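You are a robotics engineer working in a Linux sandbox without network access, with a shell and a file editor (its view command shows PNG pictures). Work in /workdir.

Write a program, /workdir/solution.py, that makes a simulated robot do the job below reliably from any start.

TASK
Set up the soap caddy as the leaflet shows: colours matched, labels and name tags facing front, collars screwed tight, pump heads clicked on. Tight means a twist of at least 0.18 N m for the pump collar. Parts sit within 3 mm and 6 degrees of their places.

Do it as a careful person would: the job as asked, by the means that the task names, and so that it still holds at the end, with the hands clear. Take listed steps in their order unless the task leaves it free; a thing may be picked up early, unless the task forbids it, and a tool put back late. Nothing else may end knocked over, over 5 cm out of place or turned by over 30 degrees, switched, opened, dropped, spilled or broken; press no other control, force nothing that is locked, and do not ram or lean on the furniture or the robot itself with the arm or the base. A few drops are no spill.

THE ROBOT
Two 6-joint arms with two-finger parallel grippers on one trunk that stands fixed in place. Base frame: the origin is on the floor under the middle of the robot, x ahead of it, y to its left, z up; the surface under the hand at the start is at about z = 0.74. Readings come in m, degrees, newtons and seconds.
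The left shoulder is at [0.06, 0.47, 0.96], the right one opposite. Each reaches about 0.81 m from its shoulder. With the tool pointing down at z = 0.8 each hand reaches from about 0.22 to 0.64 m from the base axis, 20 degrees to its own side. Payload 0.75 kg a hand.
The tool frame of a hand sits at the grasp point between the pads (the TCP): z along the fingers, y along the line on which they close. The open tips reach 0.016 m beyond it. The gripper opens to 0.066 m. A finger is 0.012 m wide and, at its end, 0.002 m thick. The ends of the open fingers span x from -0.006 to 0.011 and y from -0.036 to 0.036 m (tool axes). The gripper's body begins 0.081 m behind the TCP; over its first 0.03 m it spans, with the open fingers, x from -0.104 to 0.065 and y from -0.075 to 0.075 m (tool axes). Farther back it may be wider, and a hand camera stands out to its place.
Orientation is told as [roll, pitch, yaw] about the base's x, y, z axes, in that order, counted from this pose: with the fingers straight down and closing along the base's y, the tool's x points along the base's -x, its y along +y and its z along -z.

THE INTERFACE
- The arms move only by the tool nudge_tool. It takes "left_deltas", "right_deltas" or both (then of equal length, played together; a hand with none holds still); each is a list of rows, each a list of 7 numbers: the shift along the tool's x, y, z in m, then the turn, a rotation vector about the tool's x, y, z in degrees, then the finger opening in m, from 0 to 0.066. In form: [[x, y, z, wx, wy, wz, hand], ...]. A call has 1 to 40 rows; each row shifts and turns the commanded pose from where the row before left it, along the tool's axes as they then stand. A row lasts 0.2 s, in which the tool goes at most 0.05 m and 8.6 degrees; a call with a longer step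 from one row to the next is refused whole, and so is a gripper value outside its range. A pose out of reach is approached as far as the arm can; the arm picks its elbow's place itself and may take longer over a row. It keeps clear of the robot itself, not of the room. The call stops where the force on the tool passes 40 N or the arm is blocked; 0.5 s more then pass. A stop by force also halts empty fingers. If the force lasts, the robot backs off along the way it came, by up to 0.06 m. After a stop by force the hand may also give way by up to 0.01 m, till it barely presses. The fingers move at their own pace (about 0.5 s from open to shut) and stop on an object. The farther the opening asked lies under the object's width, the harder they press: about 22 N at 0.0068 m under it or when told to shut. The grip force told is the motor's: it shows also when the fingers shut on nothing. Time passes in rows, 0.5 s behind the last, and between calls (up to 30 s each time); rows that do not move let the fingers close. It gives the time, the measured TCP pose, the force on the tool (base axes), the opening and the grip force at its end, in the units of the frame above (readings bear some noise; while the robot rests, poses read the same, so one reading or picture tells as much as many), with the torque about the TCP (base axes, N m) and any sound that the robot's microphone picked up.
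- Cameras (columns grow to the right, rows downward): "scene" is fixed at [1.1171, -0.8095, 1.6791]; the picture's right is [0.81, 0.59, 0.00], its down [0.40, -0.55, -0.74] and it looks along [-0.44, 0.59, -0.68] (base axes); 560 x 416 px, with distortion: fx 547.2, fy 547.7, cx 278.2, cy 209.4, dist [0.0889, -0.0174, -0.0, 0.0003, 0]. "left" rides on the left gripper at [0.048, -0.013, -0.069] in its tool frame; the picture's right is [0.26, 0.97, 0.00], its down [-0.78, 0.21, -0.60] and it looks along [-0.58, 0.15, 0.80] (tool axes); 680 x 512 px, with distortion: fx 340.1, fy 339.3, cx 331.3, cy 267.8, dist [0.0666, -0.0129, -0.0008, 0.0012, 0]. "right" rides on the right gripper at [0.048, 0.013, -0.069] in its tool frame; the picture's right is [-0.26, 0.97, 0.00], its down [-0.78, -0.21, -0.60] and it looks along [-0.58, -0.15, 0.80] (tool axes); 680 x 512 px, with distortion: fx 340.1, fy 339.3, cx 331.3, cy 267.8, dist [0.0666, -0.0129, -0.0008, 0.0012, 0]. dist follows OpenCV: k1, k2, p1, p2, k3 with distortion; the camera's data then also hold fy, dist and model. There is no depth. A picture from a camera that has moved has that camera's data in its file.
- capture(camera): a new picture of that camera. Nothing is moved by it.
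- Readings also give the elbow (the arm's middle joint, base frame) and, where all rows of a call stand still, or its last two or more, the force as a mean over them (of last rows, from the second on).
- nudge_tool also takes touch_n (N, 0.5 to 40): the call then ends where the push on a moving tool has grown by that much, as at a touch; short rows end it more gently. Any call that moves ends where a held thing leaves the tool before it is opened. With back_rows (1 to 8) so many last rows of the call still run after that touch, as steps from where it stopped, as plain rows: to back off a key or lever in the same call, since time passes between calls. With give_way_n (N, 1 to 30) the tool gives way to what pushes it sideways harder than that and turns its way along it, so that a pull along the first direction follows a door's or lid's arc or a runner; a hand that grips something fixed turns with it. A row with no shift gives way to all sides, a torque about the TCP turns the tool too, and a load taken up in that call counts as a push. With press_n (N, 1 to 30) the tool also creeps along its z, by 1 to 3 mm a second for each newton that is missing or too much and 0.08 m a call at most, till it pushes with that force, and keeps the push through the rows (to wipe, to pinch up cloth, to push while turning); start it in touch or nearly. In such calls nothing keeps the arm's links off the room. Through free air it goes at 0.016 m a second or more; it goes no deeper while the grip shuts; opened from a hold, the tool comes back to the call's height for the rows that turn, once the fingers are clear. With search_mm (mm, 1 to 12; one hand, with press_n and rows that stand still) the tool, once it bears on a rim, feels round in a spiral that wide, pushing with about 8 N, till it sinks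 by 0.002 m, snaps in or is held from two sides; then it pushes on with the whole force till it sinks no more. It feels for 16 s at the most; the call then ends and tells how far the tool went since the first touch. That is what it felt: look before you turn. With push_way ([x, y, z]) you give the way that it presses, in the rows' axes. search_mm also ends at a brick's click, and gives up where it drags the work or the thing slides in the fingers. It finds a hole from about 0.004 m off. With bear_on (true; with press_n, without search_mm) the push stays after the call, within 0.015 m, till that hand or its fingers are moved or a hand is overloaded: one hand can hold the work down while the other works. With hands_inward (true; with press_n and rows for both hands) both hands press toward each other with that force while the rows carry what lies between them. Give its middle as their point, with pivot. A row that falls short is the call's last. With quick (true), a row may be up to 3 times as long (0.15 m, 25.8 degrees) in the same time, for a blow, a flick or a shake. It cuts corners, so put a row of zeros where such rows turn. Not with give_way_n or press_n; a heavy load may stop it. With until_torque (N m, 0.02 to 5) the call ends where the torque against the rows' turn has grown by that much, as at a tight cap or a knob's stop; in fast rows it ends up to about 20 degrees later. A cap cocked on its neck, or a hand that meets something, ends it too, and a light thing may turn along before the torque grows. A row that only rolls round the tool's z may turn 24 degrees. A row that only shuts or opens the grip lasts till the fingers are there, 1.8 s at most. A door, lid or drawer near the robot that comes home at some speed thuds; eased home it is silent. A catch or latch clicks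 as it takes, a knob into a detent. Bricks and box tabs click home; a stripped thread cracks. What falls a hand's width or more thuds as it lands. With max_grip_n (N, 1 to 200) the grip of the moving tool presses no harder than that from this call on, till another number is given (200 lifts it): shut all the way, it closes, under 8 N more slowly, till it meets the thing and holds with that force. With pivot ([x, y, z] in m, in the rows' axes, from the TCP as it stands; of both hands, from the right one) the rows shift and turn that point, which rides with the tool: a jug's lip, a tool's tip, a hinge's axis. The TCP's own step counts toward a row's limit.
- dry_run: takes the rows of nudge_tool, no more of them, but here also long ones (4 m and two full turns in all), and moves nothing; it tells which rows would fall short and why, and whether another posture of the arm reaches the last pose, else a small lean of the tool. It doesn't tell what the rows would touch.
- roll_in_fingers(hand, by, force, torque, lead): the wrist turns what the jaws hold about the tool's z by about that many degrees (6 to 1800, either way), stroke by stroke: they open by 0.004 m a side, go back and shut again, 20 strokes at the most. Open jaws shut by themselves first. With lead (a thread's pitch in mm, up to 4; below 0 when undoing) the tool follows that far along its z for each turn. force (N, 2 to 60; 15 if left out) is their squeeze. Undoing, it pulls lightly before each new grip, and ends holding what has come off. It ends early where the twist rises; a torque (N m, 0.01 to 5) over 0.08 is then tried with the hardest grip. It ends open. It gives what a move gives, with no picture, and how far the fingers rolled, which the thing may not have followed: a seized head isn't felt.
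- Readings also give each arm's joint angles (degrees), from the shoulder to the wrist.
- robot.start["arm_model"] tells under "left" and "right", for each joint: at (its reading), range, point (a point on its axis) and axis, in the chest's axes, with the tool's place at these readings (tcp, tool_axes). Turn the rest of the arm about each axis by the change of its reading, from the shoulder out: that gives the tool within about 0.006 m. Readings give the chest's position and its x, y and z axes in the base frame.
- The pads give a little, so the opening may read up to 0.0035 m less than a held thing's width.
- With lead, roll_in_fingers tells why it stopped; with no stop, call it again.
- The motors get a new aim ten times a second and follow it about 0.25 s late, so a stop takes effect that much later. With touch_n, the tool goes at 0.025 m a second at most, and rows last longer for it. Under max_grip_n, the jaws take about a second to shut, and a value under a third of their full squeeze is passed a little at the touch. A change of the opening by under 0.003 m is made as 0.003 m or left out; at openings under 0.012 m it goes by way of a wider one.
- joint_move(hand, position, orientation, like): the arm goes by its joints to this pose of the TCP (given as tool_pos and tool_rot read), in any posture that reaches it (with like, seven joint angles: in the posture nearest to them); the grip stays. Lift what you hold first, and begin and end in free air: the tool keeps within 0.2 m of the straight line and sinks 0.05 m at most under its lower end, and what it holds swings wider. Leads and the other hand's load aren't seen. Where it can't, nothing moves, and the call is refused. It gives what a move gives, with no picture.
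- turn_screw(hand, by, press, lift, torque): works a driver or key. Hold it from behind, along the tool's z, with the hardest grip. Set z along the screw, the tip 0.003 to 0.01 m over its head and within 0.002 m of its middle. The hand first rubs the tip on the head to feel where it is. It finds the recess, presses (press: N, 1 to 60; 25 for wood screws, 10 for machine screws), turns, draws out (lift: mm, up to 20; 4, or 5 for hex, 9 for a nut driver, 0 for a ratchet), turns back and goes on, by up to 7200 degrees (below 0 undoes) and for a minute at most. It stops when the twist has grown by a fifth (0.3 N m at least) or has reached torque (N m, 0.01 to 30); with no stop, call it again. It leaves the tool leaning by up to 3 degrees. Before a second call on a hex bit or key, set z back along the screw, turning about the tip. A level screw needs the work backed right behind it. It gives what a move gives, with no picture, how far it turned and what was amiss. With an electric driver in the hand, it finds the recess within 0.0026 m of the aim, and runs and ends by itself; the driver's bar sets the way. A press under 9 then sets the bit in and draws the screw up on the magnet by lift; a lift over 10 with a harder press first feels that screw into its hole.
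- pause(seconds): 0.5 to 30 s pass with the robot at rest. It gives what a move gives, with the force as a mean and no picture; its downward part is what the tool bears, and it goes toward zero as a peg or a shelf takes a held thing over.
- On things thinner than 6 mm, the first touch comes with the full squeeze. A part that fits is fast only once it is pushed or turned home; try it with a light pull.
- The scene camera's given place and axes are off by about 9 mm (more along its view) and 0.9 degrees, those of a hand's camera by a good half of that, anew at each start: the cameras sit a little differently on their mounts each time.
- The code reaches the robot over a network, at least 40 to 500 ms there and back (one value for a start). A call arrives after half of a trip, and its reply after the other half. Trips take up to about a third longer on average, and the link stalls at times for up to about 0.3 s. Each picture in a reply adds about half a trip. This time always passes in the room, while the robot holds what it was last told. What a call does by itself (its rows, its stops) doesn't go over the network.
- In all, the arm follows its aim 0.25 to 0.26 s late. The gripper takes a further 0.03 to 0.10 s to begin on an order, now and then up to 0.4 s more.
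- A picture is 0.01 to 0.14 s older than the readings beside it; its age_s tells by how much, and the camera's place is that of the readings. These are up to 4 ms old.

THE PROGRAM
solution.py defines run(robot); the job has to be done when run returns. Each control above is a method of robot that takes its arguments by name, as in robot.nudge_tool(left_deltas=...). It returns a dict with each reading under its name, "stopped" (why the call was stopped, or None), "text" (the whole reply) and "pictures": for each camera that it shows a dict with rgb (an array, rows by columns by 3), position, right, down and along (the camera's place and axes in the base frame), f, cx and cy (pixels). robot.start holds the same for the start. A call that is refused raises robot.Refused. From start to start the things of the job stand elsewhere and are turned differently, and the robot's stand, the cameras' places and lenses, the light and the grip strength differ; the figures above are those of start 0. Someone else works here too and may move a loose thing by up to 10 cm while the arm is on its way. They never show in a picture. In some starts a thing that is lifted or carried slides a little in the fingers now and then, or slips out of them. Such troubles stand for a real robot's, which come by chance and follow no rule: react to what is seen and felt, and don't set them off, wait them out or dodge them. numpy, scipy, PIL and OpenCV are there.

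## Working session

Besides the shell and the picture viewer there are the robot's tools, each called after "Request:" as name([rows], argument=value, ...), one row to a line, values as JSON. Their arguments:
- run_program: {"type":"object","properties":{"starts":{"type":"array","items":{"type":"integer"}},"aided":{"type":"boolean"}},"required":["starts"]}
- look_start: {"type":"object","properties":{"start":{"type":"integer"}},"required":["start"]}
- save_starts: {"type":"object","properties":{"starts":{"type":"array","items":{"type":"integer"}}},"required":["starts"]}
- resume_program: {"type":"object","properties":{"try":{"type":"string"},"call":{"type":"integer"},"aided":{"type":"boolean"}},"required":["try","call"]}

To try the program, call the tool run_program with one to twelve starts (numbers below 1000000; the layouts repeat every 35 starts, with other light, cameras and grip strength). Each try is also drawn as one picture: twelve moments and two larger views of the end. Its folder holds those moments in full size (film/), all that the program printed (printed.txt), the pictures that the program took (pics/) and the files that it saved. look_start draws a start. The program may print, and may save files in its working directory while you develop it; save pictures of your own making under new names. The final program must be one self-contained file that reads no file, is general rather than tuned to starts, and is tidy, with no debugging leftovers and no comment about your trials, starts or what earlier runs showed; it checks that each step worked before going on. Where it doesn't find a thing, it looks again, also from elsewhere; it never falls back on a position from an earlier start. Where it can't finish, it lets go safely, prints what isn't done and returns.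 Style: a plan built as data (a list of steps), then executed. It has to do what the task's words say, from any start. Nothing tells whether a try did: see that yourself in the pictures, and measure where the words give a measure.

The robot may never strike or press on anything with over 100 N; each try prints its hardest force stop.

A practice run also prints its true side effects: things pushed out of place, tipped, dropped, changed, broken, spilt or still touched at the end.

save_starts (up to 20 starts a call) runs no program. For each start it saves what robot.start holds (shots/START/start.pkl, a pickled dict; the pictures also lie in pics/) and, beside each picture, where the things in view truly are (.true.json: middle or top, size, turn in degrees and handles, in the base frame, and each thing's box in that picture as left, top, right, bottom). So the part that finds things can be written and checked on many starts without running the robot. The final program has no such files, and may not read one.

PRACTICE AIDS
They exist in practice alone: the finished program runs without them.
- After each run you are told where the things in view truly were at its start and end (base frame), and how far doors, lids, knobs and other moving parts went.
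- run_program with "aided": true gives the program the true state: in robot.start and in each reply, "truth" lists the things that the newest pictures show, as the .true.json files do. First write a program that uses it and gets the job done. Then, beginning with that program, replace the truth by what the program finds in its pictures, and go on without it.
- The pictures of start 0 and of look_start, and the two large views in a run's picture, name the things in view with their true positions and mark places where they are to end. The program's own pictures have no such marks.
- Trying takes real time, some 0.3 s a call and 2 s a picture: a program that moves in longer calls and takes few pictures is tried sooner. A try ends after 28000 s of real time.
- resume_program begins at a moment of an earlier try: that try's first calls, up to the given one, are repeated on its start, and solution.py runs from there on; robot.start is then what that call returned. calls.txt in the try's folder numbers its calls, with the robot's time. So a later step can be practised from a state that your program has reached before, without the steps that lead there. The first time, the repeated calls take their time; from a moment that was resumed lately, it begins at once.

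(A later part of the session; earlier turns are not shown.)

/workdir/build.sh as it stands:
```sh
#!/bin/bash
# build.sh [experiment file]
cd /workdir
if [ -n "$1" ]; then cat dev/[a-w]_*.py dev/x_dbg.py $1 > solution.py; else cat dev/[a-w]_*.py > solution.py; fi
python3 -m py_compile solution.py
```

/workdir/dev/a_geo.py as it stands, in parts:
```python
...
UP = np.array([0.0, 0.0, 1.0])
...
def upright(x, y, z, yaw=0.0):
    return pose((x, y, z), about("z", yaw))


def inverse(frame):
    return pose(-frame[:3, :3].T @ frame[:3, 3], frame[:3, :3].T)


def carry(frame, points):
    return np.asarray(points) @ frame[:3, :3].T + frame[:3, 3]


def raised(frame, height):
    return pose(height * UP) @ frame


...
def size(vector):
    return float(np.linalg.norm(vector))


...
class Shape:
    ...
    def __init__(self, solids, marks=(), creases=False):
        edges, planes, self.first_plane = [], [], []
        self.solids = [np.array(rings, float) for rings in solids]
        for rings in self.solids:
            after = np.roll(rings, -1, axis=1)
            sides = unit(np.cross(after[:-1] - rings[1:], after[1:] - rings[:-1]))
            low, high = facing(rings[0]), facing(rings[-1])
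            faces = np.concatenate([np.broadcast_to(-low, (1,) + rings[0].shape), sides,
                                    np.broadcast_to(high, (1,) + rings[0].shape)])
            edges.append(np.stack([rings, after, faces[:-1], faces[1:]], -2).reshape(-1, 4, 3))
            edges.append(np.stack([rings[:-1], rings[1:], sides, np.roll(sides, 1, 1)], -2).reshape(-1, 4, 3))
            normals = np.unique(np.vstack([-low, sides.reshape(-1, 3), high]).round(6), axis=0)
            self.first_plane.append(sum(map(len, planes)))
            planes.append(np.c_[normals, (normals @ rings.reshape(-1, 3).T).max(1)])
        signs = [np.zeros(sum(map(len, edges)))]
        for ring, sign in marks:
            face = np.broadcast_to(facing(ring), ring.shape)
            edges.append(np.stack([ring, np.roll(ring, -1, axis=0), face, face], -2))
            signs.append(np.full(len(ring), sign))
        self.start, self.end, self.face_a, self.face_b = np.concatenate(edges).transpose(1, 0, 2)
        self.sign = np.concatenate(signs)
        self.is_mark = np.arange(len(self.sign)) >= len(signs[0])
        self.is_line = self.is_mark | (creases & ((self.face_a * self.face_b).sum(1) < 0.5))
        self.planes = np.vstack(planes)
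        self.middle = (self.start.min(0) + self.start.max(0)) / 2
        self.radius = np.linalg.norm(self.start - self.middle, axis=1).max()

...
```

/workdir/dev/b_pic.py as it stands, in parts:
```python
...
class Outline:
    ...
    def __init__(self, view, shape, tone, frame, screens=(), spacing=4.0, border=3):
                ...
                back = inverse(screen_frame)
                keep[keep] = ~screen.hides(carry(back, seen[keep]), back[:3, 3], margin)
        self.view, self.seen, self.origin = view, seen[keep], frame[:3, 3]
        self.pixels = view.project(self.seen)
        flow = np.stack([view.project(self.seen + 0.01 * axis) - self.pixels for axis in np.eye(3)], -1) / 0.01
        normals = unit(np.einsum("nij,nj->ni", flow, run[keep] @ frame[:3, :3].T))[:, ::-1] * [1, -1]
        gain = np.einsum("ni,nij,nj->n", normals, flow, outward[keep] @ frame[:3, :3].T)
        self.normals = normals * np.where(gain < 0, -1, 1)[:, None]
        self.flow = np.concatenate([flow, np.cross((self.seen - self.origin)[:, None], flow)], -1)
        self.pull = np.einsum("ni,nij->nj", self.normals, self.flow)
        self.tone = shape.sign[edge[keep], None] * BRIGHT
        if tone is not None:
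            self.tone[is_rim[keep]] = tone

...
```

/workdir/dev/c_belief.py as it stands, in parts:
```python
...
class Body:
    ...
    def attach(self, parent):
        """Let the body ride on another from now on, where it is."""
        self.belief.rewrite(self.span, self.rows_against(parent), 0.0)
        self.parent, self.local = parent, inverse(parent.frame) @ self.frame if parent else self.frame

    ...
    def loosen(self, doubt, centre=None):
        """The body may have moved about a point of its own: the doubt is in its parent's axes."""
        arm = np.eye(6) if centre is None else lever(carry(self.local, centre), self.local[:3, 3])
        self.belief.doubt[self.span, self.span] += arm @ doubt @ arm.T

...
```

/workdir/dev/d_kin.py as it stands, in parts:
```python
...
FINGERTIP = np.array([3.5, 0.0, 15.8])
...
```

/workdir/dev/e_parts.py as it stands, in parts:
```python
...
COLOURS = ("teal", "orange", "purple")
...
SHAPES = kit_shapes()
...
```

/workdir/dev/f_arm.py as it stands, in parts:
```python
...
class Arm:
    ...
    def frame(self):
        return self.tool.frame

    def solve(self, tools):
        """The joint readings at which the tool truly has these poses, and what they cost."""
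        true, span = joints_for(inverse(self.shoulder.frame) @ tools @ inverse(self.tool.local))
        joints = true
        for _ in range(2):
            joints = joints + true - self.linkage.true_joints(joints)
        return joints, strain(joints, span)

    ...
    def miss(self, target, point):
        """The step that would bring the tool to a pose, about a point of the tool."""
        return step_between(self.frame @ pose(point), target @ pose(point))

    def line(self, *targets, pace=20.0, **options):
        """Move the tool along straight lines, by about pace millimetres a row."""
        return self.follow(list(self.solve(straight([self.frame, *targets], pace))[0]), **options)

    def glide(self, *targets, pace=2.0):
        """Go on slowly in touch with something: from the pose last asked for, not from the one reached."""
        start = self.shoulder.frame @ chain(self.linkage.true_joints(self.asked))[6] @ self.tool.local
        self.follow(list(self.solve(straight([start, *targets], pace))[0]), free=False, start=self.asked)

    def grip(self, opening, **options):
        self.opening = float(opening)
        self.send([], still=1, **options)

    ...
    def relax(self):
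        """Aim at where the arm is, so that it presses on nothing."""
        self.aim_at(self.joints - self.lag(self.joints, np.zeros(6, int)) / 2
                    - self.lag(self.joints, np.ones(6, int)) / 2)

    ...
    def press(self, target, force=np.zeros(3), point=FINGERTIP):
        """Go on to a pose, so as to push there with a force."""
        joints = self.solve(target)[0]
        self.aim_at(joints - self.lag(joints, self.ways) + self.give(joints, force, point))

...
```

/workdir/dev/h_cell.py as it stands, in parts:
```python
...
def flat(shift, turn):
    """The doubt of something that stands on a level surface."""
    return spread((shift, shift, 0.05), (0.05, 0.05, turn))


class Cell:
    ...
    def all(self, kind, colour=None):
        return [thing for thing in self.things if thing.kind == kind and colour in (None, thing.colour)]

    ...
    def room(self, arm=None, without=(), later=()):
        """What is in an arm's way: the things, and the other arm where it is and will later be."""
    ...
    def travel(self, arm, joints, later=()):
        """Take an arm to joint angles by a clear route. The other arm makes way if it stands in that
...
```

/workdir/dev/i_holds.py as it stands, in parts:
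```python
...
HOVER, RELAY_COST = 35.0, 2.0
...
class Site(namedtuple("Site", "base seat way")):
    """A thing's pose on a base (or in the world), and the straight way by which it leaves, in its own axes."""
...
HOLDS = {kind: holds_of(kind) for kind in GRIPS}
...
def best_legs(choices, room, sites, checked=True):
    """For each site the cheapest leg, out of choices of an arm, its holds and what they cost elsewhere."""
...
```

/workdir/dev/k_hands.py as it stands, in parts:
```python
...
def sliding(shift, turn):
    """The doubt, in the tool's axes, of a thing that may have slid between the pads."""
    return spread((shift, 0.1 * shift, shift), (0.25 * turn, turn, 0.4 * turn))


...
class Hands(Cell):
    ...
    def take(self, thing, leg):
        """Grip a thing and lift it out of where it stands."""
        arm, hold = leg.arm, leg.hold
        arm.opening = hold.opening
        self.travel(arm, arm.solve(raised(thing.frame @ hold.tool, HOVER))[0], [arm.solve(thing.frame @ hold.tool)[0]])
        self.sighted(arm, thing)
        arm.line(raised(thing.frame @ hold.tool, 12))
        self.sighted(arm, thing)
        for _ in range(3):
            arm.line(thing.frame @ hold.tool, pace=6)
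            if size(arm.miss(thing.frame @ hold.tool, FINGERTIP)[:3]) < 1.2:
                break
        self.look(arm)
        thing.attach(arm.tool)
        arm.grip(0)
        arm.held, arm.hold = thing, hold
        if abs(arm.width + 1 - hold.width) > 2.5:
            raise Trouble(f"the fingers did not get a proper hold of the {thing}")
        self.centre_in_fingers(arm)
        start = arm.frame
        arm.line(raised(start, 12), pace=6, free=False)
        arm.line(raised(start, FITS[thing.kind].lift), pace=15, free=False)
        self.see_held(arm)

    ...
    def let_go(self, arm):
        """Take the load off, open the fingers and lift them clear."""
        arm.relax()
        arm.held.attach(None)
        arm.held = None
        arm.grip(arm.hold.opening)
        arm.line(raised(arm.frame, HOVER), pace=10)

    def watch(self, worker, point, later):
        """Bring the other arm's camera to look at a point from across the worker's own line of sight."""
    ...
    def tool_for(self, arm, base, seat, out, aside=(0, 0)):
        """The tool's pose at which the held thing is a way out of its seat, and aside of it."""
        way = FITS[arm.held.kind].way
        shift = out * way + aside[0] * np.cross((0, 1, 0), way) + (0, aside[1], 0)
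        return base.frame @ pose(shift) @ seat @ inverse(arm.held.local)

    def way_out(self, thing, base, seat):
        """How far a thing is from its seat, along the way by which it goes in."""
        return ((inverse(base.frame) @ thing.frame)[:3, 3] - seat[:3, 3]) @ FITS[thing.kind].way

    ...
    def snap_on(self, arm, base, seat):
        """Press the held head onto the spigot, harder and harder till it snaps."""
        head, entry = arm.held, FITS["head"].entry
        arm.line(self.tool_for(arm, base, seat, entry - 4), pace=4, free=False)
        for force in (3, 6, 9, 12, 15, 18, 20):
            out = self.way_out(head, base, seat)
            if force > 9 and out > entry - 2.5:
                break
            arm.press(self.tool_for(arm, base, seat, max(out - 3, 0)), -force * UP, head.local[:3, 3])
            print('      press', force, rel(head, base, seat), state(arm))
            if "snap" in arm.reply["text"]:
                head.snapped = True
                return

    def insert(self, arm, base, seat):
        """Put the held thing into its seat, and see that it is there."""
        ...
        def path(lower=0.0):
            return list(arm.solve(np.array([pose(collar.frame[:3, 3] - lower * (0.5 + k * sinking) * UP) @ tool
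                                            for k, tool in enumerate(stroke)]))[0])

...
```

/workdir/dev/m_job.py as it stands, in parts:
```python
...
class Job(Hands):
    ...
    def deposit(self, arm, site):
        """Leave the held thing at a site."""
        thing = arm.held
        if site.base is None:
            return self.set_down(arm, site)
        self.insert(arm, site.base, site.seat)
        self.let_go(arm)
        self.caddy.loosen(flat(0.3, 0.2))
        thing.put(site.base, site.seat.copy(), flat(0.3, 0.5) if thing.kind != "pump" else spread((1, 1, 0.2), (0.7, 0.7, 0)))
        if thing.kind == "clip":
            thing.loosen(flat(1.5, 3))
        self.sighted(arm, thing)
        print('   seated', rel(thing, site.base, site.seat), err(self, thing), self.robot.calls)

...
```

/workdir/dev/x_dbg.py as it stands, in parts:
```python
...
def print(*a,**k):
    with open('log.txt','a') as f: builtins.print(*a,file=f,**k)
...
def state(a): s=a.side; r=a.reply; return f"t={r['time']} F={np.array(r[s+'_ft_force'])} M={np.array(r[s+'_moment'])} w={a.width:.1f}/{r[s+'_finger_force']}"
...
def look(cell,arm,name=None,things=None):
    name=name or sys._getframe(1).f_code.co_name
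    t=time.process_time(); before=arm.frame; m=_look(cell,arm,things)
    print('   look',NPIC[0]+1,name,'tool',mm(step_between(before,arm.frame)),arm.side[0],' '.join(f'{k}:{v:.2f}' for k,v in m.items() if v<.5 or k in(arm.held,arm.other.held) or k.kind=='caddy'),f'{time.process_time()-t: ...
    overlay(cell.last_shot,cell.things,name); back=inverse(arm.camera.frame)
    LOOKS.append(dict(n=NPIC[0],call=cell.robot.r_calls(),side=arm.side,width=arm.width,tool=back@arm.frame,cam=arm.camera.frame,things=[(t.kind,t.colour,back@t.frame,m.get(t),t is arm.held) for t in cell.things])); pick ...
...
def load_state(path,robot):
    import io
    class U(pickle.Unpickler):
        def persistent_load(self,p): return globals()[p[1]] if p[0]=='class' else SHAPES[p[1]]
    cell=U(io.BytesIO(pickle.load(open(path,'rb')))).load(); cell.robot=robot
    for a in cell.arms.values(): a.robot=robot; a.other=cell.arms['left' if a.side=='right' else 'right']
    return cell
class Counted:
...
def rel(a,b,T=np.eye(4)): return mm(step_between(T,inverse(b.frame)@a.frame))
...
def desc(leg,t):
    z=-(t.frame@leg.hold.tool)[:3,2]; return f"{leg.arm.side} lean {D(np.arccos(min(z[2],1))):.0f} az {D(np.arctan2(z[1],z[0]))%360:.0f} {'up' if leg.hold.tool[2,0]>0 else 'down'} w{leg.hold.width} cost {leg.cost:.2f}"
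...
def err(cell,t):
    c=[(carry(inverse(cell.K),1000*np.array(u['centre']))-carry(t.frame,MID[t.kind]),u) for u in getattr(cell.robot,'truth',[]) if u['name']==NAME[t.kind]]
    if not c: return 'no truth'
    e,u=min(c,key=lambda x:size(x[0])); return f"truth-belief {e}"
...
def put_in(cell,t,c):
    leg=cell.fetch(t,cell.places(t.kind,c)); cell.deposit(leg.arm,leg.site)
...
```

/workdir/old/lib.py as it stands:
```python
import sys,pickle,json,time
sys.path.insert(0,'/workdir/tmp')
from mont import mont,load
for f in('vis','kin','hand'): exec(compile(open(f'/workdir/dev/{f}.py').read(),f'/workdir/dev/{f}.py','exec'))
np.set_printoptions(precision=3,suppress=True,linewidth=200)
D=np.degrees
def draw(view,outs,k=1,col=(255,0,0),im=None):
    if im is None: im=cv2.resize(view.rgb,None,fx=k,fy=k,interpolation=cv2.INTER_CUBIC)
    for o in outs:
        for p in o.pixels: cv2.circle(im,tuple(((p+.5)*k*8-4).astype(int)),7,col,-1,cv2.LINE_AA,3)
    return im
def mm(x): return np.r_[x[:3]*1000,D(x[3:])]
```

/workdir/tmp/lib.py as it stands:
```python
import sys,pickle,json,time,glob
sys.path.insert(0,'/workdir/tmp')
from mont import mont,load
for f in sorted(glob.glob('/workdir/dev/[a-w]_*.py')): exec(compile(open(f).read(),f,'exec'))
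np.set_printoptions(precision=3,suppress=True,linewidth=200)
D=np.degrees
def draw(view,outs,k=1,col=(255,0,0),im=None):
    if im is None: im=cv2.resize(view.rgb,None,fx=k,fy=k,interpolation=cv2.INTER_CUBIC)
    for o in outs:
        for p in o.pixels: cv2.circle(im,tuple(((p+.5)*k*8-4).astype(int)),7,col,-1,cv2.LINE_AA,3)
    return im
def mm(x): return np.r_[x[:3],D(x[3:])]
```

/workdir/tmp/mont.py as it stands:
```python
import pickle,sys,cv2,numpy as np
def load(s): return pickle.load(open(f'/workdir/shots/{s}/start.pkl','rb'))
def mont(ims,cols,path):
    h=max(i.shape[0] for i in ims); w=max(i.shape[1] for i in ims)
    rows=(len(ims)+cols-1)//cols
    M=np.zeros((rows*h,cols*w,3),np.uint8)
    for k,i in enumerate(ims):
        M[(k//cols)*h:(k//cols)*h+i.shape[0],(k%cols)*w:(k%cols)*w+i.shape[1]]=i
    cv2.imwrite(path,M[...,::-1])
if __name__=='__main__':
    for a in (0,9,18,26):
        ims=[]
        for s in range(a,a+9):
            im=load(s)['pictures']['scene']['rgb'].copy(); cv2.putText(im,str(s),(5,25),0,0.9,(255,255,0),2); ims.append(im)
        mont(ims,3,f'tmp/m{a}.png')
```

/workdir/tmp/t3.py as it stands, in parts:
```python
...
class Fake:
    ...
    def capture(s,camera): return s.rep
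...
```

```bash
cd /workdir && cut -c1-200 runs/043_start7/log.txt
```

```text
== teal clip right lean 6 az 180 down w21.8 cost 0.03 [-36.87 -74.45 131.85]
   look 1 sighted tool [-0.23  0.55 -0.44  0.21  0.07 -0.14] r  0.1s
   look 2 sighted tool [-0.32 -0.16 -0.21  0.06  0.12 -0.11] r  0.1s
   look 3 take tool [-0.32  0.18  0.27  0.1   0.12 -0.11] r  0.1s
   look 4 held [0.68, 0.7, 0.7] [-0.94 -0.79  1.67  1.43  2.05 -0.76]
   look 5 held [0.81, 0.77, 0.73] [-1.13 -0.91  1.96  1.69  1.62 -0.93]
   look 6 line_up tool [ 0.12 -0.19 -0.74 -0.05 -0.01  0.05] r caddy:0.73 teal clip:0.78 teal bottle:0.41 0.4s
      own [25.58 -0.98 -0.89 -0.33 -0.64  0.14] [-1.29 -0.97  2.29  1.84  1.08 -0.91] truth-belief [-2.33  1.52  1.98]
   look 7 line_up tool [ 0.06 -0.42 -0.41  0.   -0.09  0.02] l caddy:0.72 teal clip:0.94 0.3s
      obs [23.08 -0.96  1.01  0.23  0.7  -0.04] [ 0.87 -0.92  0.08  1.3   2.42 -0.69] truth-belief [-0.03  0.44  0.31]
   INJECT (0, 2)
      slid [-4.62 -0.37  1.55 -0.16 -0.1   0.22] t=1221.2 F=[ 4.7  5.6 -1.2] M=[-0.09  0.09  0.  ] w=20.9/26.5
   look 8 held [0.52, 0.52, 0.52] [ 0.73  0.34 -0.04  0.35  2.37  0.51]
      home [-1.99 -0.43  1.23  1.2  -0.16 -0.92] t=1222.7 F=[-4.  -3.4 -1.4] M=[ 0.02 -0.11  0.02] w=20.9/26.6
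   look 9 sighted tool [ 0.28  0.31  0.22  0.08 -0.09 -0.02] r caddy:0.83 0.3s
   seated [-0.05  0.63 -0.    0.    0.   -1.58] truth-belief [-0.29  0.08  0.4 ] 592
== orange clip right lean 24 az 180 down w21.8 cost 0.34 [-33.91  -1.81 131.82]
   look 10 sighted tool [-0.46  0.29 -0.36  0.28  0.09 -0.19] r  0.1s
   look 11 sighted tool [ 0.05 -0.    0.27  0.09 -0.01 -0.07] r  0.1s
   look 12 take tool [ 0.08  0.14  0.12  0.06 -0.02 -0.02] r  0.1s
   look 13 held [0.75, 0.84, 0.8] [-0.54 -0.08 -1.18 -0.93  5.62 -0.22]
   look 14 held [0.78, 0.73, 0.68] [-0.53 -0.02 -1.38 -1.17  6.03 -0.16]
   look 15 line_up tool [ 0.19  0.12 -0.12  0.02 -0.05  0.03] r caddy:0.92 pump:0.43 teal bottle:0.44 orange clip:0.80 0.9s
      own [27.34 -0.47 -0.06 -0.02 -0.07 -0.29] [-0.71 -0.02 -1.04 -1.21  5.85 -0.01] truth-belief [-1.26  0.22  0.05]
   look 16 line_up tool [-0.27 -0.13  0.33 -0.   -0.08 -0.09] l caddy:0.80 orange clip:0.88 0.3s
      obs [26.16 -0.5  -0.52 -0.04 -1.75 -0.6 ] [ 0.54 -0.04 -1.23 -1.07  4.17  0.25] truth-belief [0.09 0.15 0.34]
   INJECT (0, -2)
      slid [-4.24  0.05  2.67  0.07  0.03 -0.24] t=1267.1 F=[ 4.9  7.2 -1.4] M=[-0.07  0.11 -0.06] w=20.9/26.8
   look 17 held [0.32, 0.8, 0.82] [-3.05 -1.3   3.67 -3.18  2.1  -1.6 ]
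      home [ 4.71  1.18 -1.58  1.19 -2.05  2.86] t=1268.9 F=[-3.6 -5.3  0.1] M=[-0.05 -0.01 -0.03] w=20.9/27.4
   look 18 held [0.73, 0.78, 0.75] [-1.13 -0.29  0.08 -1.78  4.99  0.02]
   look 19 line_up tool [ 0.41  0.13  0.08  0.02 -0.13  0.04] r caddy:0.89 teal bottle:0.39 orange clip:0.89 0.6s
      own [27.13  0.08  0.9   0.7  -0.56 -0.37] [-1.5  -0.24  0.78 -2.03  4.46  0.4 ] truth-belief [-2.03  0.57  1.06]
   look 20 line_up tool [-0.14 -0.09  0.3  -0.   -0.02 -0.04] l caddy:0.82 orange clip:0.81 0.3s
      obs [24.67  0.22  2.16  0.75 -1.41 -0.55] [ 0.03 -0.15 -1.52 -2.01  3.61  0.56] truth-belief [-0.48  0.27 -0.27]
   INJECT (1.5, 1.5)
      slid [-2.39 -0.04  4.17 -0.01 -0.26 -0.18] t=1282.8 F=[ 5.9  8.4 -0.2] M=[-0.04  0.07 -0.05] w=20.9/26.6
   look 21 held [0.61, 0.63, 0.59] [ 2.5   1.79 -4.66 -2.48  4.42  2.67]
      home [-1.94  1.54  3.24  1.74  0.46 -1.97] t=1284.6 F=[-3.5 -5.3  1.7] M=[ 0.09 -0.1   0.08] w=20.9/27.0
   look 22 sighted tool [ 0.04  0.14 -0.17 -0.01 -0.03  0.07] r caddy:0.81 0.3s
   seated [ 1.39 -0.05 -0.   -0.    0.01 -0.22] truth-belief [0.41 0.33 0.17] 629
== purple clip right lean 30 az 212 up w25.5 cost 6.65 [-31.59  70.07 131.85]
   look 23 sighted tool [-0.27 -0.94 -0.48  0.04  0.18 -0.23] r  0.1s
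   look 24 sighted tool [ 0.01  0.48  0.61  0.18  0.03 -0.11] r  0.1s
   look 25 take tool [ 0.12  0.42  0.69  0.19  0.01 -0.14] r  0.1s
   look 26 held [0.97, 0.93, 0.88] [ 1.19 -0.13 -0.1   1.47  0.73 -2.91]
   look 27 held [0.72, 0.73, 0.69] [ 1.33 -0.57  0.6   3.48  2.96 -2.25]
   look 28 line_up tool [ 0.09 -0.08 -0.1   0.01  0.02 -0.02] r caddy:0.80 purple bottle:0.45 purple clip:0.73 collar:0.31 0.5s
      own [25.73 -1.75  0.14 -0.09  0.09  0.31] [ 1.26 -0.53  0.84  3.39  2.93 -2.5 ] truth-belief [-0.74 -0.42  1.99]
   INJECT (1.5, 0)
      slid [-5.05  0.04  1.87 -0.06  0.31  0.04] t=1334.3 F=[ 5.1  8.7 -1. ] M=[-0.11  0.09 -0.04] w=25.1/26.4
   look 29 held [0.89, 0.85, 0.81] [ 1.82 -0.38 -0.29  3.23  3.38 -2.74]
      home [-0.95 -1.09  1.11 -0.32 -0.61  0.16] t=1335.8 F=[-2.7 -5.1  3. ] M=[-0.02  0.03 -0.05] w=25.1/26.8
   look 30 sighted tool [ 0.18  0.17 -0.07  0.03 -0.06  0.04] r caddy:0.79 0.3s
   seated [ 0.06  0.45 -0.    0.   -0.    7.18] truth-belief [-0.27 -0.53  0.19] 654
== head left lean 36 az 150 down w23.6 cost 1.68 [-36.49 -74.47 144.51]
   look 31 sighted tool [ 0.95 -0.32 -0.03 -0.16 -0.25  0.07] l  0.1s
   look 32 sighted tool [ 0.65 -0.07 -0.15 -0.16 -0.15  0.13] l  0.1s
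   look 33 take tool [ 0.31 -0.23  0.12 -0.14 -0.06  0.1 ] l head:0.45 0.1s
   look 34 held [0.93, 0.88, 0.87] [ 0.71  0.01  0.22 -0.49 -0.23 -0.8 ]
   look 35 held [0.98, 0.92, 0.85] [ 0.8  -0.02  0.09 -0.95 -0.28 -1.32]
   look 36 line_up tool [-0.06  0.11 -0.21  0.03  0.03  0.01] l head:0.88 0.2s
      own [ 1.53  0.21 19.61 -0.04  0.28  0.55] [ 0.83 -0.04  0.06 -1.24 -0.36 -1.8 ] truth-belief [ 0.44 -0.11  0.32]
   look 37 line_up tool [ 0.62 -0.08 -0.07 -0.09 -0.2  -0.03] r caddy:0.78 head:0.75 0.3s
      obs [ 1.72  0.18 19.82 -0.22 -0.87  1.3 ] [ 0.6   0.06 -0.06 -2.23 -1.29 -1.97] truth-belief [ 0.68 -0.28 -0.16]
   INJECT (-1.1, 1.1)
      press 3 [ 1.24 -1.96 13.31 -0.55 -0.5  -0.  ] t=1381.5 F=[ 1.2 -3.3  8.4] M=[ 0.09  0.06 -0.02] w=23.9/27.1
      press 6 [ 1.07 -1.6  13.22 -0.35 -0.51 -0.18] t=1382.5 F=[ 2.5 -4.3 12.3] M=[ 0.1   0.03 -0.01] w=23.9/26.9
      press 9 [ 1.03 -1.41 13.13 -0.39 -0.5  -0.14] t=1383.5 F=[ 2.7 -6.3 15. ] M=[ 0.14 -0.01 -0.06] w=23.9/26.9
   look 38 held [0.86, 0.9, 0.84] [ 1.   -0.04 -0.18 -2.57  0.65 -3.13]
      home [ 1.45 -2.37 13.72  0.66  1.21  1.13] t=1383.5 F=[ 2.7 -6.3 15. ] M=[ 0.14 -0.01 -0.06] w=23.9/26.9
   look 39 held [0.93, 0.89, 0.84] [ 1.05 -0.01 -0.27 -3.1   0.83 -3.65]
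   look 40 line_up tool [-0.08  0.14 -0.89  0.04  0.06  0.01] l head:0.95 orange bottle:0.47 0.2s
      own [ 0.31  0.93 17.18  0.36  0.11  0.75] [ 1.04  0.   -0.25 -3.65  0.85 -4.1 ] truth-belief [ 0.72 -0.87  0.65]
   look 41 line_up tool [-0.04 -0.06  0.   -0.01  0.    0.03] r caddy:0.79 head:0.67 0.3s
      obs [ 0.21  1.1  17.29  0.48 -0.09  1.8 ] [ 1.14  0.02 -0.46 -4.46  0.79 -4.79] truth-belief [ 0.92 -1.26  0.5 ]
   INJECT (0, -1.5)
      press 3 [-0.58  1.26 10.21 -0.01  0.07  0.14] t=1394.7 F=[ 1.4 -3.1  1. ] M=[-0.04 -0.06  0.  ] w=23.9/26.7
      press 6 [-1.15  1.93  8.6   0.22  0.23  0.11] t=1395.6 F=[ 4.5 -5.9  5.1] M=[ 0.03  0.01 -0.01] w=23.9/27.2
      press 9 [-1.9   3.09  6.2   0.47  0.39  0.12] t=1396.6 F=[ 4.2 -5.2  8.4] M=[0.01 0.01 0.02] w=23.9/26.8
      press 12 [-1.99  3.24  5.22  0.43  0.36  0.11] t=1397.6 F=[ 4.  -6.2 12.4] M=[-0.02  0.06 -0.02] w=23.9/26.9
      press 15 [-2.78  4.6   4.49  0.87  0.64  0.12] t=1398.6 F=[ 3.2 -5.  15.2] M=[-0.06 -0.08  0.02] w=23.9/26.6
      ! 1399.6 ['heard: snap']
      press 18 [-3.36  5.37  0.58  1.11  0.82  0.12] t=1399.6 F=[ 5.5 -7.5 18.2] M=[-0.12 -0.05  0.  ] w=24.1/26.8
   look 42 sighted tool [ 0.32  0.02  0.    0.   -0.11 -0.01] l teal clip:0.15 0.2s
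   seated [-0.45  0.24 -0.02 -0.   -0.    0.04] truth-belief [-0.54 -1.3   0.81] 694
== head left lean 24 az 140 up w23.6 cost 0.33 [-34.16  -2.15 145.07]
   look 43 sighted tool [ 0.2  -0.1   0.23 -0.02 -0.05  0.03] l  0.0s
   look 44 sighted tool [ 0.25 -0.49  0.07 -0.17 -0.03  0.15] l  0.0s
   look 45 take tool [ 0.31 -0.18  0.2  -0.07 -0.06  0.07] l  0.0s
   look 46 held [0.77, 0.93, 0.89] [ 1.01  0.2  -4.28  1.    2.2  -1.87]
   look 47 held [0.96, 0.91, 0.87] [ 1.06  0.21 -4.1   1.25  2.85 -2.01]
   look 48 line_up tool [-0.08 -0.   -0.23 -0.01  0.03 -0.01] l caddy:0.82 teal clip:0.19 head:0.95 0.5s
      own [-1.37 -1.1  21.27  0.38  0.2   0.02] [ 1.03  0.14 -4.13  1.47  2.63 -1.96] truth-belief [0.09 0.2  0.18]
   look 49 line_up tool [ 0.26  0.22  0.4  -0.    0.04 -0.04] r caddy:0.82 teal clip:0.21 head:0.43 0.8s
      obs [-1.36 -1.05 21.27  0.36  0.21  0.04] [ 1.03  0.14 -4.13  1.47  2.63 -1.96] truth-belief [0.08 0.25 0.19]
   INJECT (0, 0)
      press 3 [ 0.2   0.49  8.7  -0.29 -0.38 -0.04] t=1451.2 F=[ 4.9 -7.1  3.9] M=[ 0.07  0.02 -0.01] w=22.7/26.9
      press 6 [-0.2   1.4   7.86 -0.11 -0.22  0.01] t=1452.2 F=[ 4.1 -4.7  4.9] M=[ 0.07  0.05 -0.01] w=22.7/26.9
      press 9 [-0.05  2.37  6.06  0.07 -0.22  0.02] t=1453.2 F=[ 3.9 -4.9  8.4] M=[-0.05 -0.07  0.  ] w=22.7/26.9
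      press 12 [-0.17  3.09  4.66  0.02 -0.23 -0.04] t=1454.2 F=[ 4.7 -6.5 13.1] M=[ 0.01 -0.11  0.01] w=22.7/27.3
      press 15 [-0.61  3.63  4.44  0.18 -0.11 -0.01] t=1455.2 F=[ 5.1 -5.3 15.3] M=[-0.02 -0.13 -0.01] w=22.7/27.2
      ! 1456.2 ['heard: snap']
      press 18 [-1.55  4.84  0.69  0.55  0.26  0.17] t=1456.2 F=[ 1.  -1.6 16.2] M=[-0.24 -0.23 -0.03] w=22.7/27.0
   look 50 sighted tool [ 0.2  -0.23  0.01 -0.07 -0.06 -0.03] l caddy:0.83 teal clip:0.22 0.5s
   seated [ 0.5   0.06 -0.   -0.    0.    0.6 ] truth-belief [0.1  0.88 0.39] 724
== head left lean 12 az 195 up w23.6 cost 0.19 [-31.75  69.55 145.19]
   look 51 sighted tool [ 0.37  0.3   0.38 -0.01 -0.07  0.11] l  0.1s
   look 52 sighted tool [-0.01 -0.11  0.05 -0.02  0.    0.01] l  0.0s
   look 53 take tool [-0.18  0.04 -0.1   0.01  0.05  0.01] l  0.1s
   look 54 held [0.99, 0.95, 0.91] [ 2.27  0.12 -3.06  0.71  0.84 -3.29]
   look 55 held [0.94, 0.9, 0.86] [ 2.28  0.09 -3.08  0.82  0.81 -3.33]
   look 56 line_up tool [ 0.18 -0.18 -0.21 -0.04 -0.04 -0.  ] l caddy:0.79 teal clip:0.16 head:0.43 teal bottle:0.42 orange clip:0.03 head:0.95 1.0s
      own [-1.3  -0.9  20.05 -0.02  0.01 -0.09] [ 2.27  0.07 -3.08  0.9   0.85 -3.34] truth-belief [ -0.64 -69.71 -19.85]
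   look 57 line_up tool [ 0.21  0.22 -0.5   0.03  0.26 -0.14] r caddy:0.81 teal clip:0.10 orange clip:0.36 head:0.84 0.9s
      obs [-2.06 -1.04 20.66 -0.15  0.66 -0.1 ] [ 1.65  0.06 -3.81  0.92  0.17 -3.32] truth-belief [ -0.01 -69.59 -20.34]
   INJECT (0, 0)
      press 3 [-0.43  0.68  9.04  0.23  0.02 -0.09] t=1493.6 F=[ 2.5 -2.2  5.8] M=[0.05 0.04 0.01] w=22.5/27.2
      press 6 [-1.09  1.11  5.76  0.36  0.19  0.14] t=1494.6 F=[0.  0.  7.5] M=[ 0.07 -0.06  0.01] w=22.5/27.5
      ! 1495.5 ['heard: snap']
      press 9 [-1.06  1.25  0.56  0.33  0.16 -0.06] t=1495.5 F=[ 1.6 -2.2 11.8] M=[ 0.11 -0.01  0.  ] w=22.5/27.1
   look 58 sighted tool [ 0.21 -0.32 -0.23 -0.06 -0.05 -0.07] l caddy:0.82 teal clip:0.33 orange clip:0.07 purple clip:0.27 1.0s
   seated [-0.24  0.77 -0.01 -0.01 -0.    0.15] truth-belief [ -1.7  -72.03   0.23] 750
   look 59 see tool [-0.    0.22  0.31 -0.05  0.07 -0.06] r caddy:0.71 orange clip:0.45 0.6s
   look 60 see tool [ 0.23  0.03 -0.33  0.07 -0.02 -0.19] l caddy:0.83 0.3s
   look 61 run tool [ 0.03  0.02 -0.11  0.    0.03 -0.03] l caddy:0.85 0.3s
   look 62 run tool [ 0.12  0.23  0.28  0.04 -0.01 -0.05] r caddy:0.70 0.3s
teal clip [ -1.15   0.56 123.99   1.2   -0.79  -0.91]
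orange clip [  0.63  -0.25 123.04  -0.05   2.02   0.26]
purple clip [  0.08  -0.2  123.29  -0.49  -0.76   6.8 ]
head [ -1.77   0.64 136.45   0.12   4.1    0.09]
head [  0.79   0.35 137.01   1.85   0.35   0.23]
head [ -0.3    0.92 136.56   1.21  -0.69   0.29]
```

```bash
cd /workdir && cat tmp/ov.py && python3 tmp/ov.py 043 9 36 37 40 41 42 -n 3
```

```text
import sys,glob,cv2,numpy as np
# ov.py run i j k ... [-z scale] [-c x,y,size]
a=sys.argv[1:]; run=glob.glob('/workdir/runs/%03d_*'%int(a[0]))[0]; z=.75; crop=None; ids=[]; cols=None
i=1
while i<len(a):
    if a[i]=='-z': z=float(a[i+1]); i+=2
    elif a[i]=='-n': cols=int(a[i+1]); i+=2
    elif a[i]=='-c': crop=list(map(int,a[i+1].split(','))); i+=2
    elif ':' in a[i]: p=list(map(int,a[i].split(':'))); ids+=list(range(p[0],p[1]+1,*p[2:])); i+=1
    else: ids.append(int(a[i])); i+=1
ims=[]
for k in ids:
    im=cv2.imread(f'{run}/o{k:03d}.jpg')
    if im is None: continue
    if crop:
        x,y,s=crop; im=im[max(y-s//2,0):y+s//2,max(x-s//2,0):x+s//2].copy()
    im=cv2.resize(im,None,fx=z,fy=z,interpolation=cv2.INTER_CUBIC if z>1 else cv2.INTER_AREA)
    if crop: cv2.putText(im,str(k),(5,18),0,.6,(0,255,255),2)
    ims.append(im)
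h=max(i.shape[0] for i in ims); w=max(i.shape[1] for i in ims); cols=cols or max(1,min(len(ims),1600//w)); rows=-(-len(ims)//cols)
M=np.zeros((rows*h,cols*w,3),np.uint8)
for k,i in enumerate(ims): M[k//cols*h:k//cols*h+i.shape[0],k%cols*w:k%cols*w+i.shape[1]]=i
cv2.imwrite('/workdir/tmp/a.png',M)
```

View /workdir/tmp/a.png

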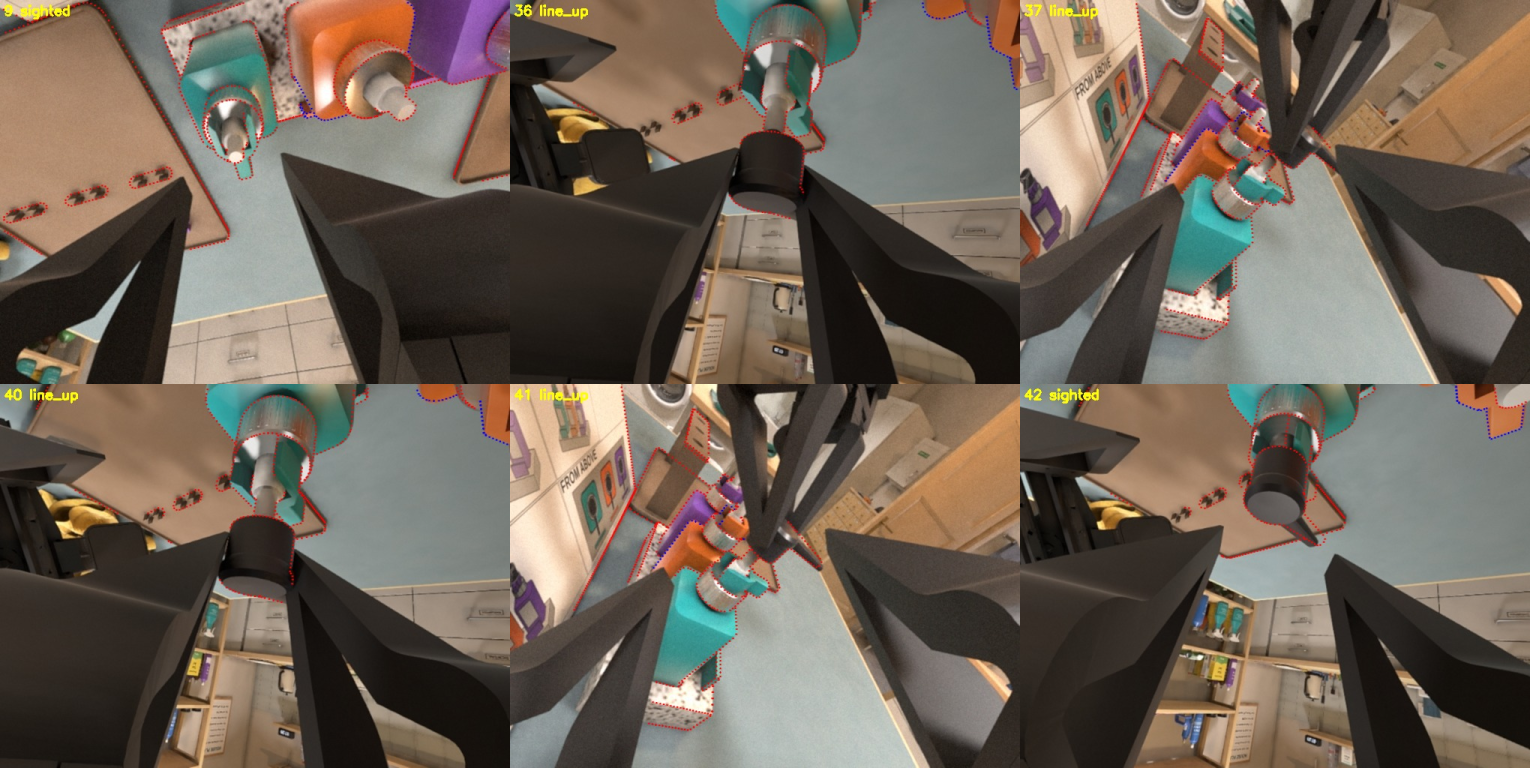

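```bash
cd /workdir && python3 - <<'E'
p='dev/a_geo.py'; s=open(p).read()
s=s.replace("""        self.planes = np.vstack(planes)
""","""        self.is_round = np.concatenate([np.full(len(part), np.ptp(np.hypot(*part[:32, 0, :2].T)) < 1e-6 and len(part) >= 32)
                                        for part in edges])
        self.planes = np.vstack(planes)
""")
open(p,'w').write(s)
E
python3 - <<'E'
import sys; sys.path.insert(0,'/workdir/tmp')
from lib import *
for k,s in SHAPES.items(): print(k,len(s.is_round),len(s.sign),s.is_round.mean())
E
```

```text
caddy 124 124 0.0
tray 96 96 0.0
rack 12 12 0.0
holder 12 12 0.0
leaflet 12 12 0.0
bottle 292 292 0.4383561643835616
tag 12 12 0.0
pump 640 640 1.0
collar 224 224 1.0
head 352 352 0.7272727272727273
clip 72 72 0.0
```

```bash
cd /workdir && python3 - <<'E'
p='dev/a_geo.py'; s=open(p).read()
s=s.replace("""        self.is_round = np.concatenate([np.full(len(part), np.ptp(np.hypot(*part[:32, 0, :2].T)) < 1e-6 and len(part) >= 32)
                                        for part in edges])
""","""        self.is_round = np.concatenate([
            np.full(len(part), len(part) >= 32 and np.ptp(np.hypot(*part[:32, 0, :2].T)) < 1e-6) for part in edges])
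""")
open(p,'w').write(s)
p='dev/b_pic.py'; s=open(p).read()
s=s.replace("""        self.flow = np.concatenate([flow, np.cross((self.seen - self.origin)[:, None], flow)], -1)
""","""        turning = np.cross((self.seen - self.origin)[:, None], flow)
        turning[shape.is_round[edge[keep]]] @= np.eye(3) - np.outer(frame[:3, 2], frame[:3, 2])
        self.flow = np.concatenate([flow, turning], -1)
""").replace("turning[shape.is_round[edge[keep]]] @= np.eye(3) - np.outer(frame[:3, 2], frame[:3, 2])","turning -= shape.is_round[edge[keep], None, None] * (turning @ np.outer(frame[:3, 2], frame[:3, 2]))")
open(p,'w').write(s)
p='dev/f_arm.py'; s=open(p).read()
s=s.replace("""    def glide(self""","""    def reach(self, target, within, point=FINGERTIP):
        \"\"\"Go straight to a pose nearby, and correct what is missed.\"\"\"
        for _ in range(3):
            self.line(target, pace=6)
            if size(self.miss(target, point)[:3]) < within:
                return

    def glide(self""")
open(p,'w').write(s)
p='dev/k_hands.py'; s=open(p).read()
s=s.replace("""        for _ in range(3):
            arm.line(thing.frame @ hold.tool, pace=6)
            if size(arm.miss(thing.frame @ hold.tool, FINGERTIP)[:3]) < 1.2:
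                break
""","""        arm.reach(thing.frame @ hold.tool, 1.2)
""")
s=s.replace("(0.25 * turn, turn, 0.4 * turn)","(0.3 * turn, turn, 0.3 * turn)")
s=s.replace("""        arm.line(self.tool_for(arm, base, seat, entry - 4), pace=4, free=False)
        for force in (3, 6, 9, 12, 15, 18, 20):
            out = self.way_out(head, base, seat)
            if force > 9 and out > entry - 2.5:
                break
            arm.press(self.tool_for(arm, base, seat, max(out - 3, 0)), -force * UP, head.local[:3, 3])
            print('      press', force, rel(head, base, seat), state(arm))
""","""        arm.reach(self.tool_for(arm, base, seat, entry + 3), 1.0, head.local[:3, 3])
        print('      reach', rel(head, base, seat))
        arm.line(self.tool_for(arm, base, seat, entry - 4), pace=4, free=False)
        print('      down', rel(head, base, seat))
        aside = np.zeros(2)
        for force in (3, 6, 9, 12, 15, 18, 20):
            out = self.way_out(head, base, seat)
            if force > 6 and out > entry - 2.5:
                break
            aside -= (inverse(base.frame) @ head.frame)[:2, 3]
            arm.press(self.tool_for(arm, base, seat, max(out - 3, 0), aside), -force * UP, head.local[:3, 3])
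            print('      press', force, rel(head, base, seat), state(arm), yaws(self, arm.other))
""")
s=s.replace("""        arm.relax()
        arm.held.attach(None)
        arm.held = None
        arm.grip(arm.hold.opening)
""","""        arm.relax()
        arm.held.attach(None)
        arm.held = None
        print('      relaxed', yaws(self, arm.other))
        arm.grip(arm.hold.opening)
        print('      opened', yaws(self, arm.other))
""")
open(p,'w').write(s)
p='dev/m_job.py'; s=open(p).read()
s=s.replace("""        if thing.kind == "clip":
            thing.loosen(flat(1.5, 3))
""","""        if thing.kind in ("clip", "head"):
            thing.loosen(flat(1.5 if thing.kind == "clip" else 0, 4))
""")
s=s.replace("err(self, thing), self.robot.calls)","err(self, thing), self.robot.calls, yaws(self, arm))")
open(p,'w').write(s)
E
cat >> dev/x_dbg.py <<'E'
def yaws(cell,arm):
    if not YAWS: return ''
    cell.robot.capture(camera='scene'); out=[]
    for u in cell.robot.truth:
        p=carry(inverse(cell.K),1000*np.array(u['centre']))
        if p[2]>70 and abs(p[1])<120: out.append(f"{u['name'].split()[-1][:2]}{p[1]:.0f}:{u['turn']:.0f}")
    return ' '.join(sorted(out))
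YAWS=False
E
python3 -c "
import json;print(json.load(open('shots/7/pics/000_scene.true.json')).__repr__()[:600])" 2>&1 | cut -c1-700; ls shots/7/pics
```

```text
{'time_s': 0.0, 'things': [{'name': 'square pump bottle', 'centre': [0.429, -0.317, 0.803], 'size': [0.05, 0.05, 0.119], 'yaw': 98.0, 'tilt': 0, 'foot_top_z': [0.744, 0.863], 'box': [152, 246, 194, 297]}, {'name': 'name tag', 'centre': [0.524, -0.232, 0.762], 'size': [0.044, 0.004, 0.036], 'yaw': 90.0, 'tilt': 0, 'foot_top_z': [0.744, 0.78], 'box': [232, 259, 247, 283]}, {'name': 'dip tube pump', 'centre': [0.41, 0.191, 0.819], 'size': [0.024, 0.024, 0.143], 'yaw': 90.0, 'tilt': 0, 'foot_top_z': [0.748, 0.891], 'box': [296, 93, 305, 137]}, {'name': 'lock clip', 'centre': [0.605, -0.403, 0.75],
000_left.json
000_left.png
000_left.true.json
000_right.json
000_right.png
000_right.true.json
000_scene.json
000_scene.png
000_scene.true.json
```

```bash
cd /workdir && sed -i "s/u\['turn'\]/u['yaw']/" dev/x_dbg.py && cat > exp/e31.py <<'E'
def run(robot):
    global YAWS
    robot=Counted(robot); robot.calls=566; cell=load_state('/workdir/runs/040_start7/scollar.pkl',robot); R=cell.arms['right']; L=cell.arms['left']
    for t in cell.things: t.snapped=False
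    for t in cell.all('head'): t.loosen(flat(1,3))
    for c in COLOURS[:2]: put_in(cell,cell.all('clip',c)[0],c)
    YAWS=True
    for c,t in zip(COLOURS[:2],cell.all('head')): put_in(cell,t,c)
    t=cell.all('head')[1]
    leg=best_legs([(a,HOLDS['head'],0) for a in (R,L)],cell.room(without=[t]),[Site(None,t.frame,5*UP)])[0]; arm,hold=leg.arm,leg.hold
    print(desc(leg,t))
    arm.opening=hold.opening; cell.travel(arm,arm.solve(raised(t.frame@hold.tool,HOVER))[0]); cell.look(arm)
    arm.reach(t.frame@hold.tool,1.2); arm.grip(0); print(yaws(cell,arm),state(arm))
    for a in (4,8,12,6,0,-6):
        arm.line(t.frame@upright(0,0,0,a)@hold.tool,pace=4,free=False); print(a,yaws(cell,arm),state(arm))
    arm.relax(); arm.grip(hold.opening); arm.line(raised(arm.frame,HOVER)); print(yaws(cell,arm))
    t.loosen(flat(0,5)); cell.look(arm); print(rel(t,t.parent))
E
./build.sh exp/e31.py
```

```text
(no output)
```

Request:
resume_program(try="040_start7", call=566, aided=true)

```text
start 7: the program ran to its end; ended at 1431 s after 151 calls; force stops 0; side effects: none; picture: runs/044_start7/film.png
truly, at the start (base frame, m): square pump bottle middle [0.429, -0.317, 0.803], turned 98.0 degrees; name tag middle [0.524, -0.232, 0.762], turned 90.0 degrees; dip tube pump middle [0.41, 0.191, 0.819], turned 90.0 degrees; lock clip middle [0.605, -0.403, 0.75], turned 90.0 degrees; square pump bottle middle [0.429, -0.232, 0.803], turned 84.0 degrees; name tag middle [0.523, -0.402, 0.762], turned 90.0 degrees; dip tube pump middle [0.41, 0.263, 0.819], turned 90.0 degrees; lock clip middle [0.606, -0.318, 0.75], turned 90.0 degrees; square pump bottle middle [0.428, -0.402, 0.803], turned 94.0 degrees; name tag middle [0.524, -0.317, 0.762], turned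 90.0 degrees; dip tube pump middle [0.411, 0.335, 0.819], turned 90.0 degrees; lock clip middle [0.606, -0.233, 0.75], turned 90.0 degrees; pump collar middle [0.507, 0.178, 0.752], turned 90.0 degrees; press-on pump head middle [0.6, 0.181, 0.754], turned 105.0 degrees; pump collar middle [0.507, 0.263, 0.752], turned 90.0 degrees; press-on pump head middle [0.601, 0.26, 0.754], turned 80.0 degrees
truly, at the end (base frame, m): square pump bottle middle [0.433, -0.1, 0.807], turned 88.0 degrees; name tag middle [0.479, -0.102, 0.778], turned 88.0 degrees; lock clip middle [0.44, -0.1, 0.878], turned 88.0 degrees; square pump bottle middle [0.436, -0.029, 0.807], turned 87.0 degrees; name tag middle [0.482, -0.03, 0.778], turned 88.0 degrees; lock clip middle [0.443, -0.03, 0.878], turned 86.0 degrees; square pump bottle middle [0.439, 0.043, 0.807], turned 86.0 degrees; name tag middle [0.484, 0.041, 0.778], turned 88.0 degrees; dip tube pump middle [0.439, 0.044, 0.827], turned -103.0 degrees; lock clip middle [0.607, -0.233, 0.75], turned 90.0 degrees; pump collar middle [0.436, -0.029, 0.864], turned -53.0 degrees; press-on pump head middle [0.446, -0.101, 0.896], turned 87.0 degrees; pump collar middle [0.433, -0.1, 0.864], turned -39.0 degrees; press-on pump head middle [0.45, -0.03, 0.897], turned 82.0 degrees; pump collar middle [0.439, 0.043, 0.864], turned 17.0 degrees; press-on pump head middle [0.601, 0.348, 0.754], turned 89.0 degrees
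```

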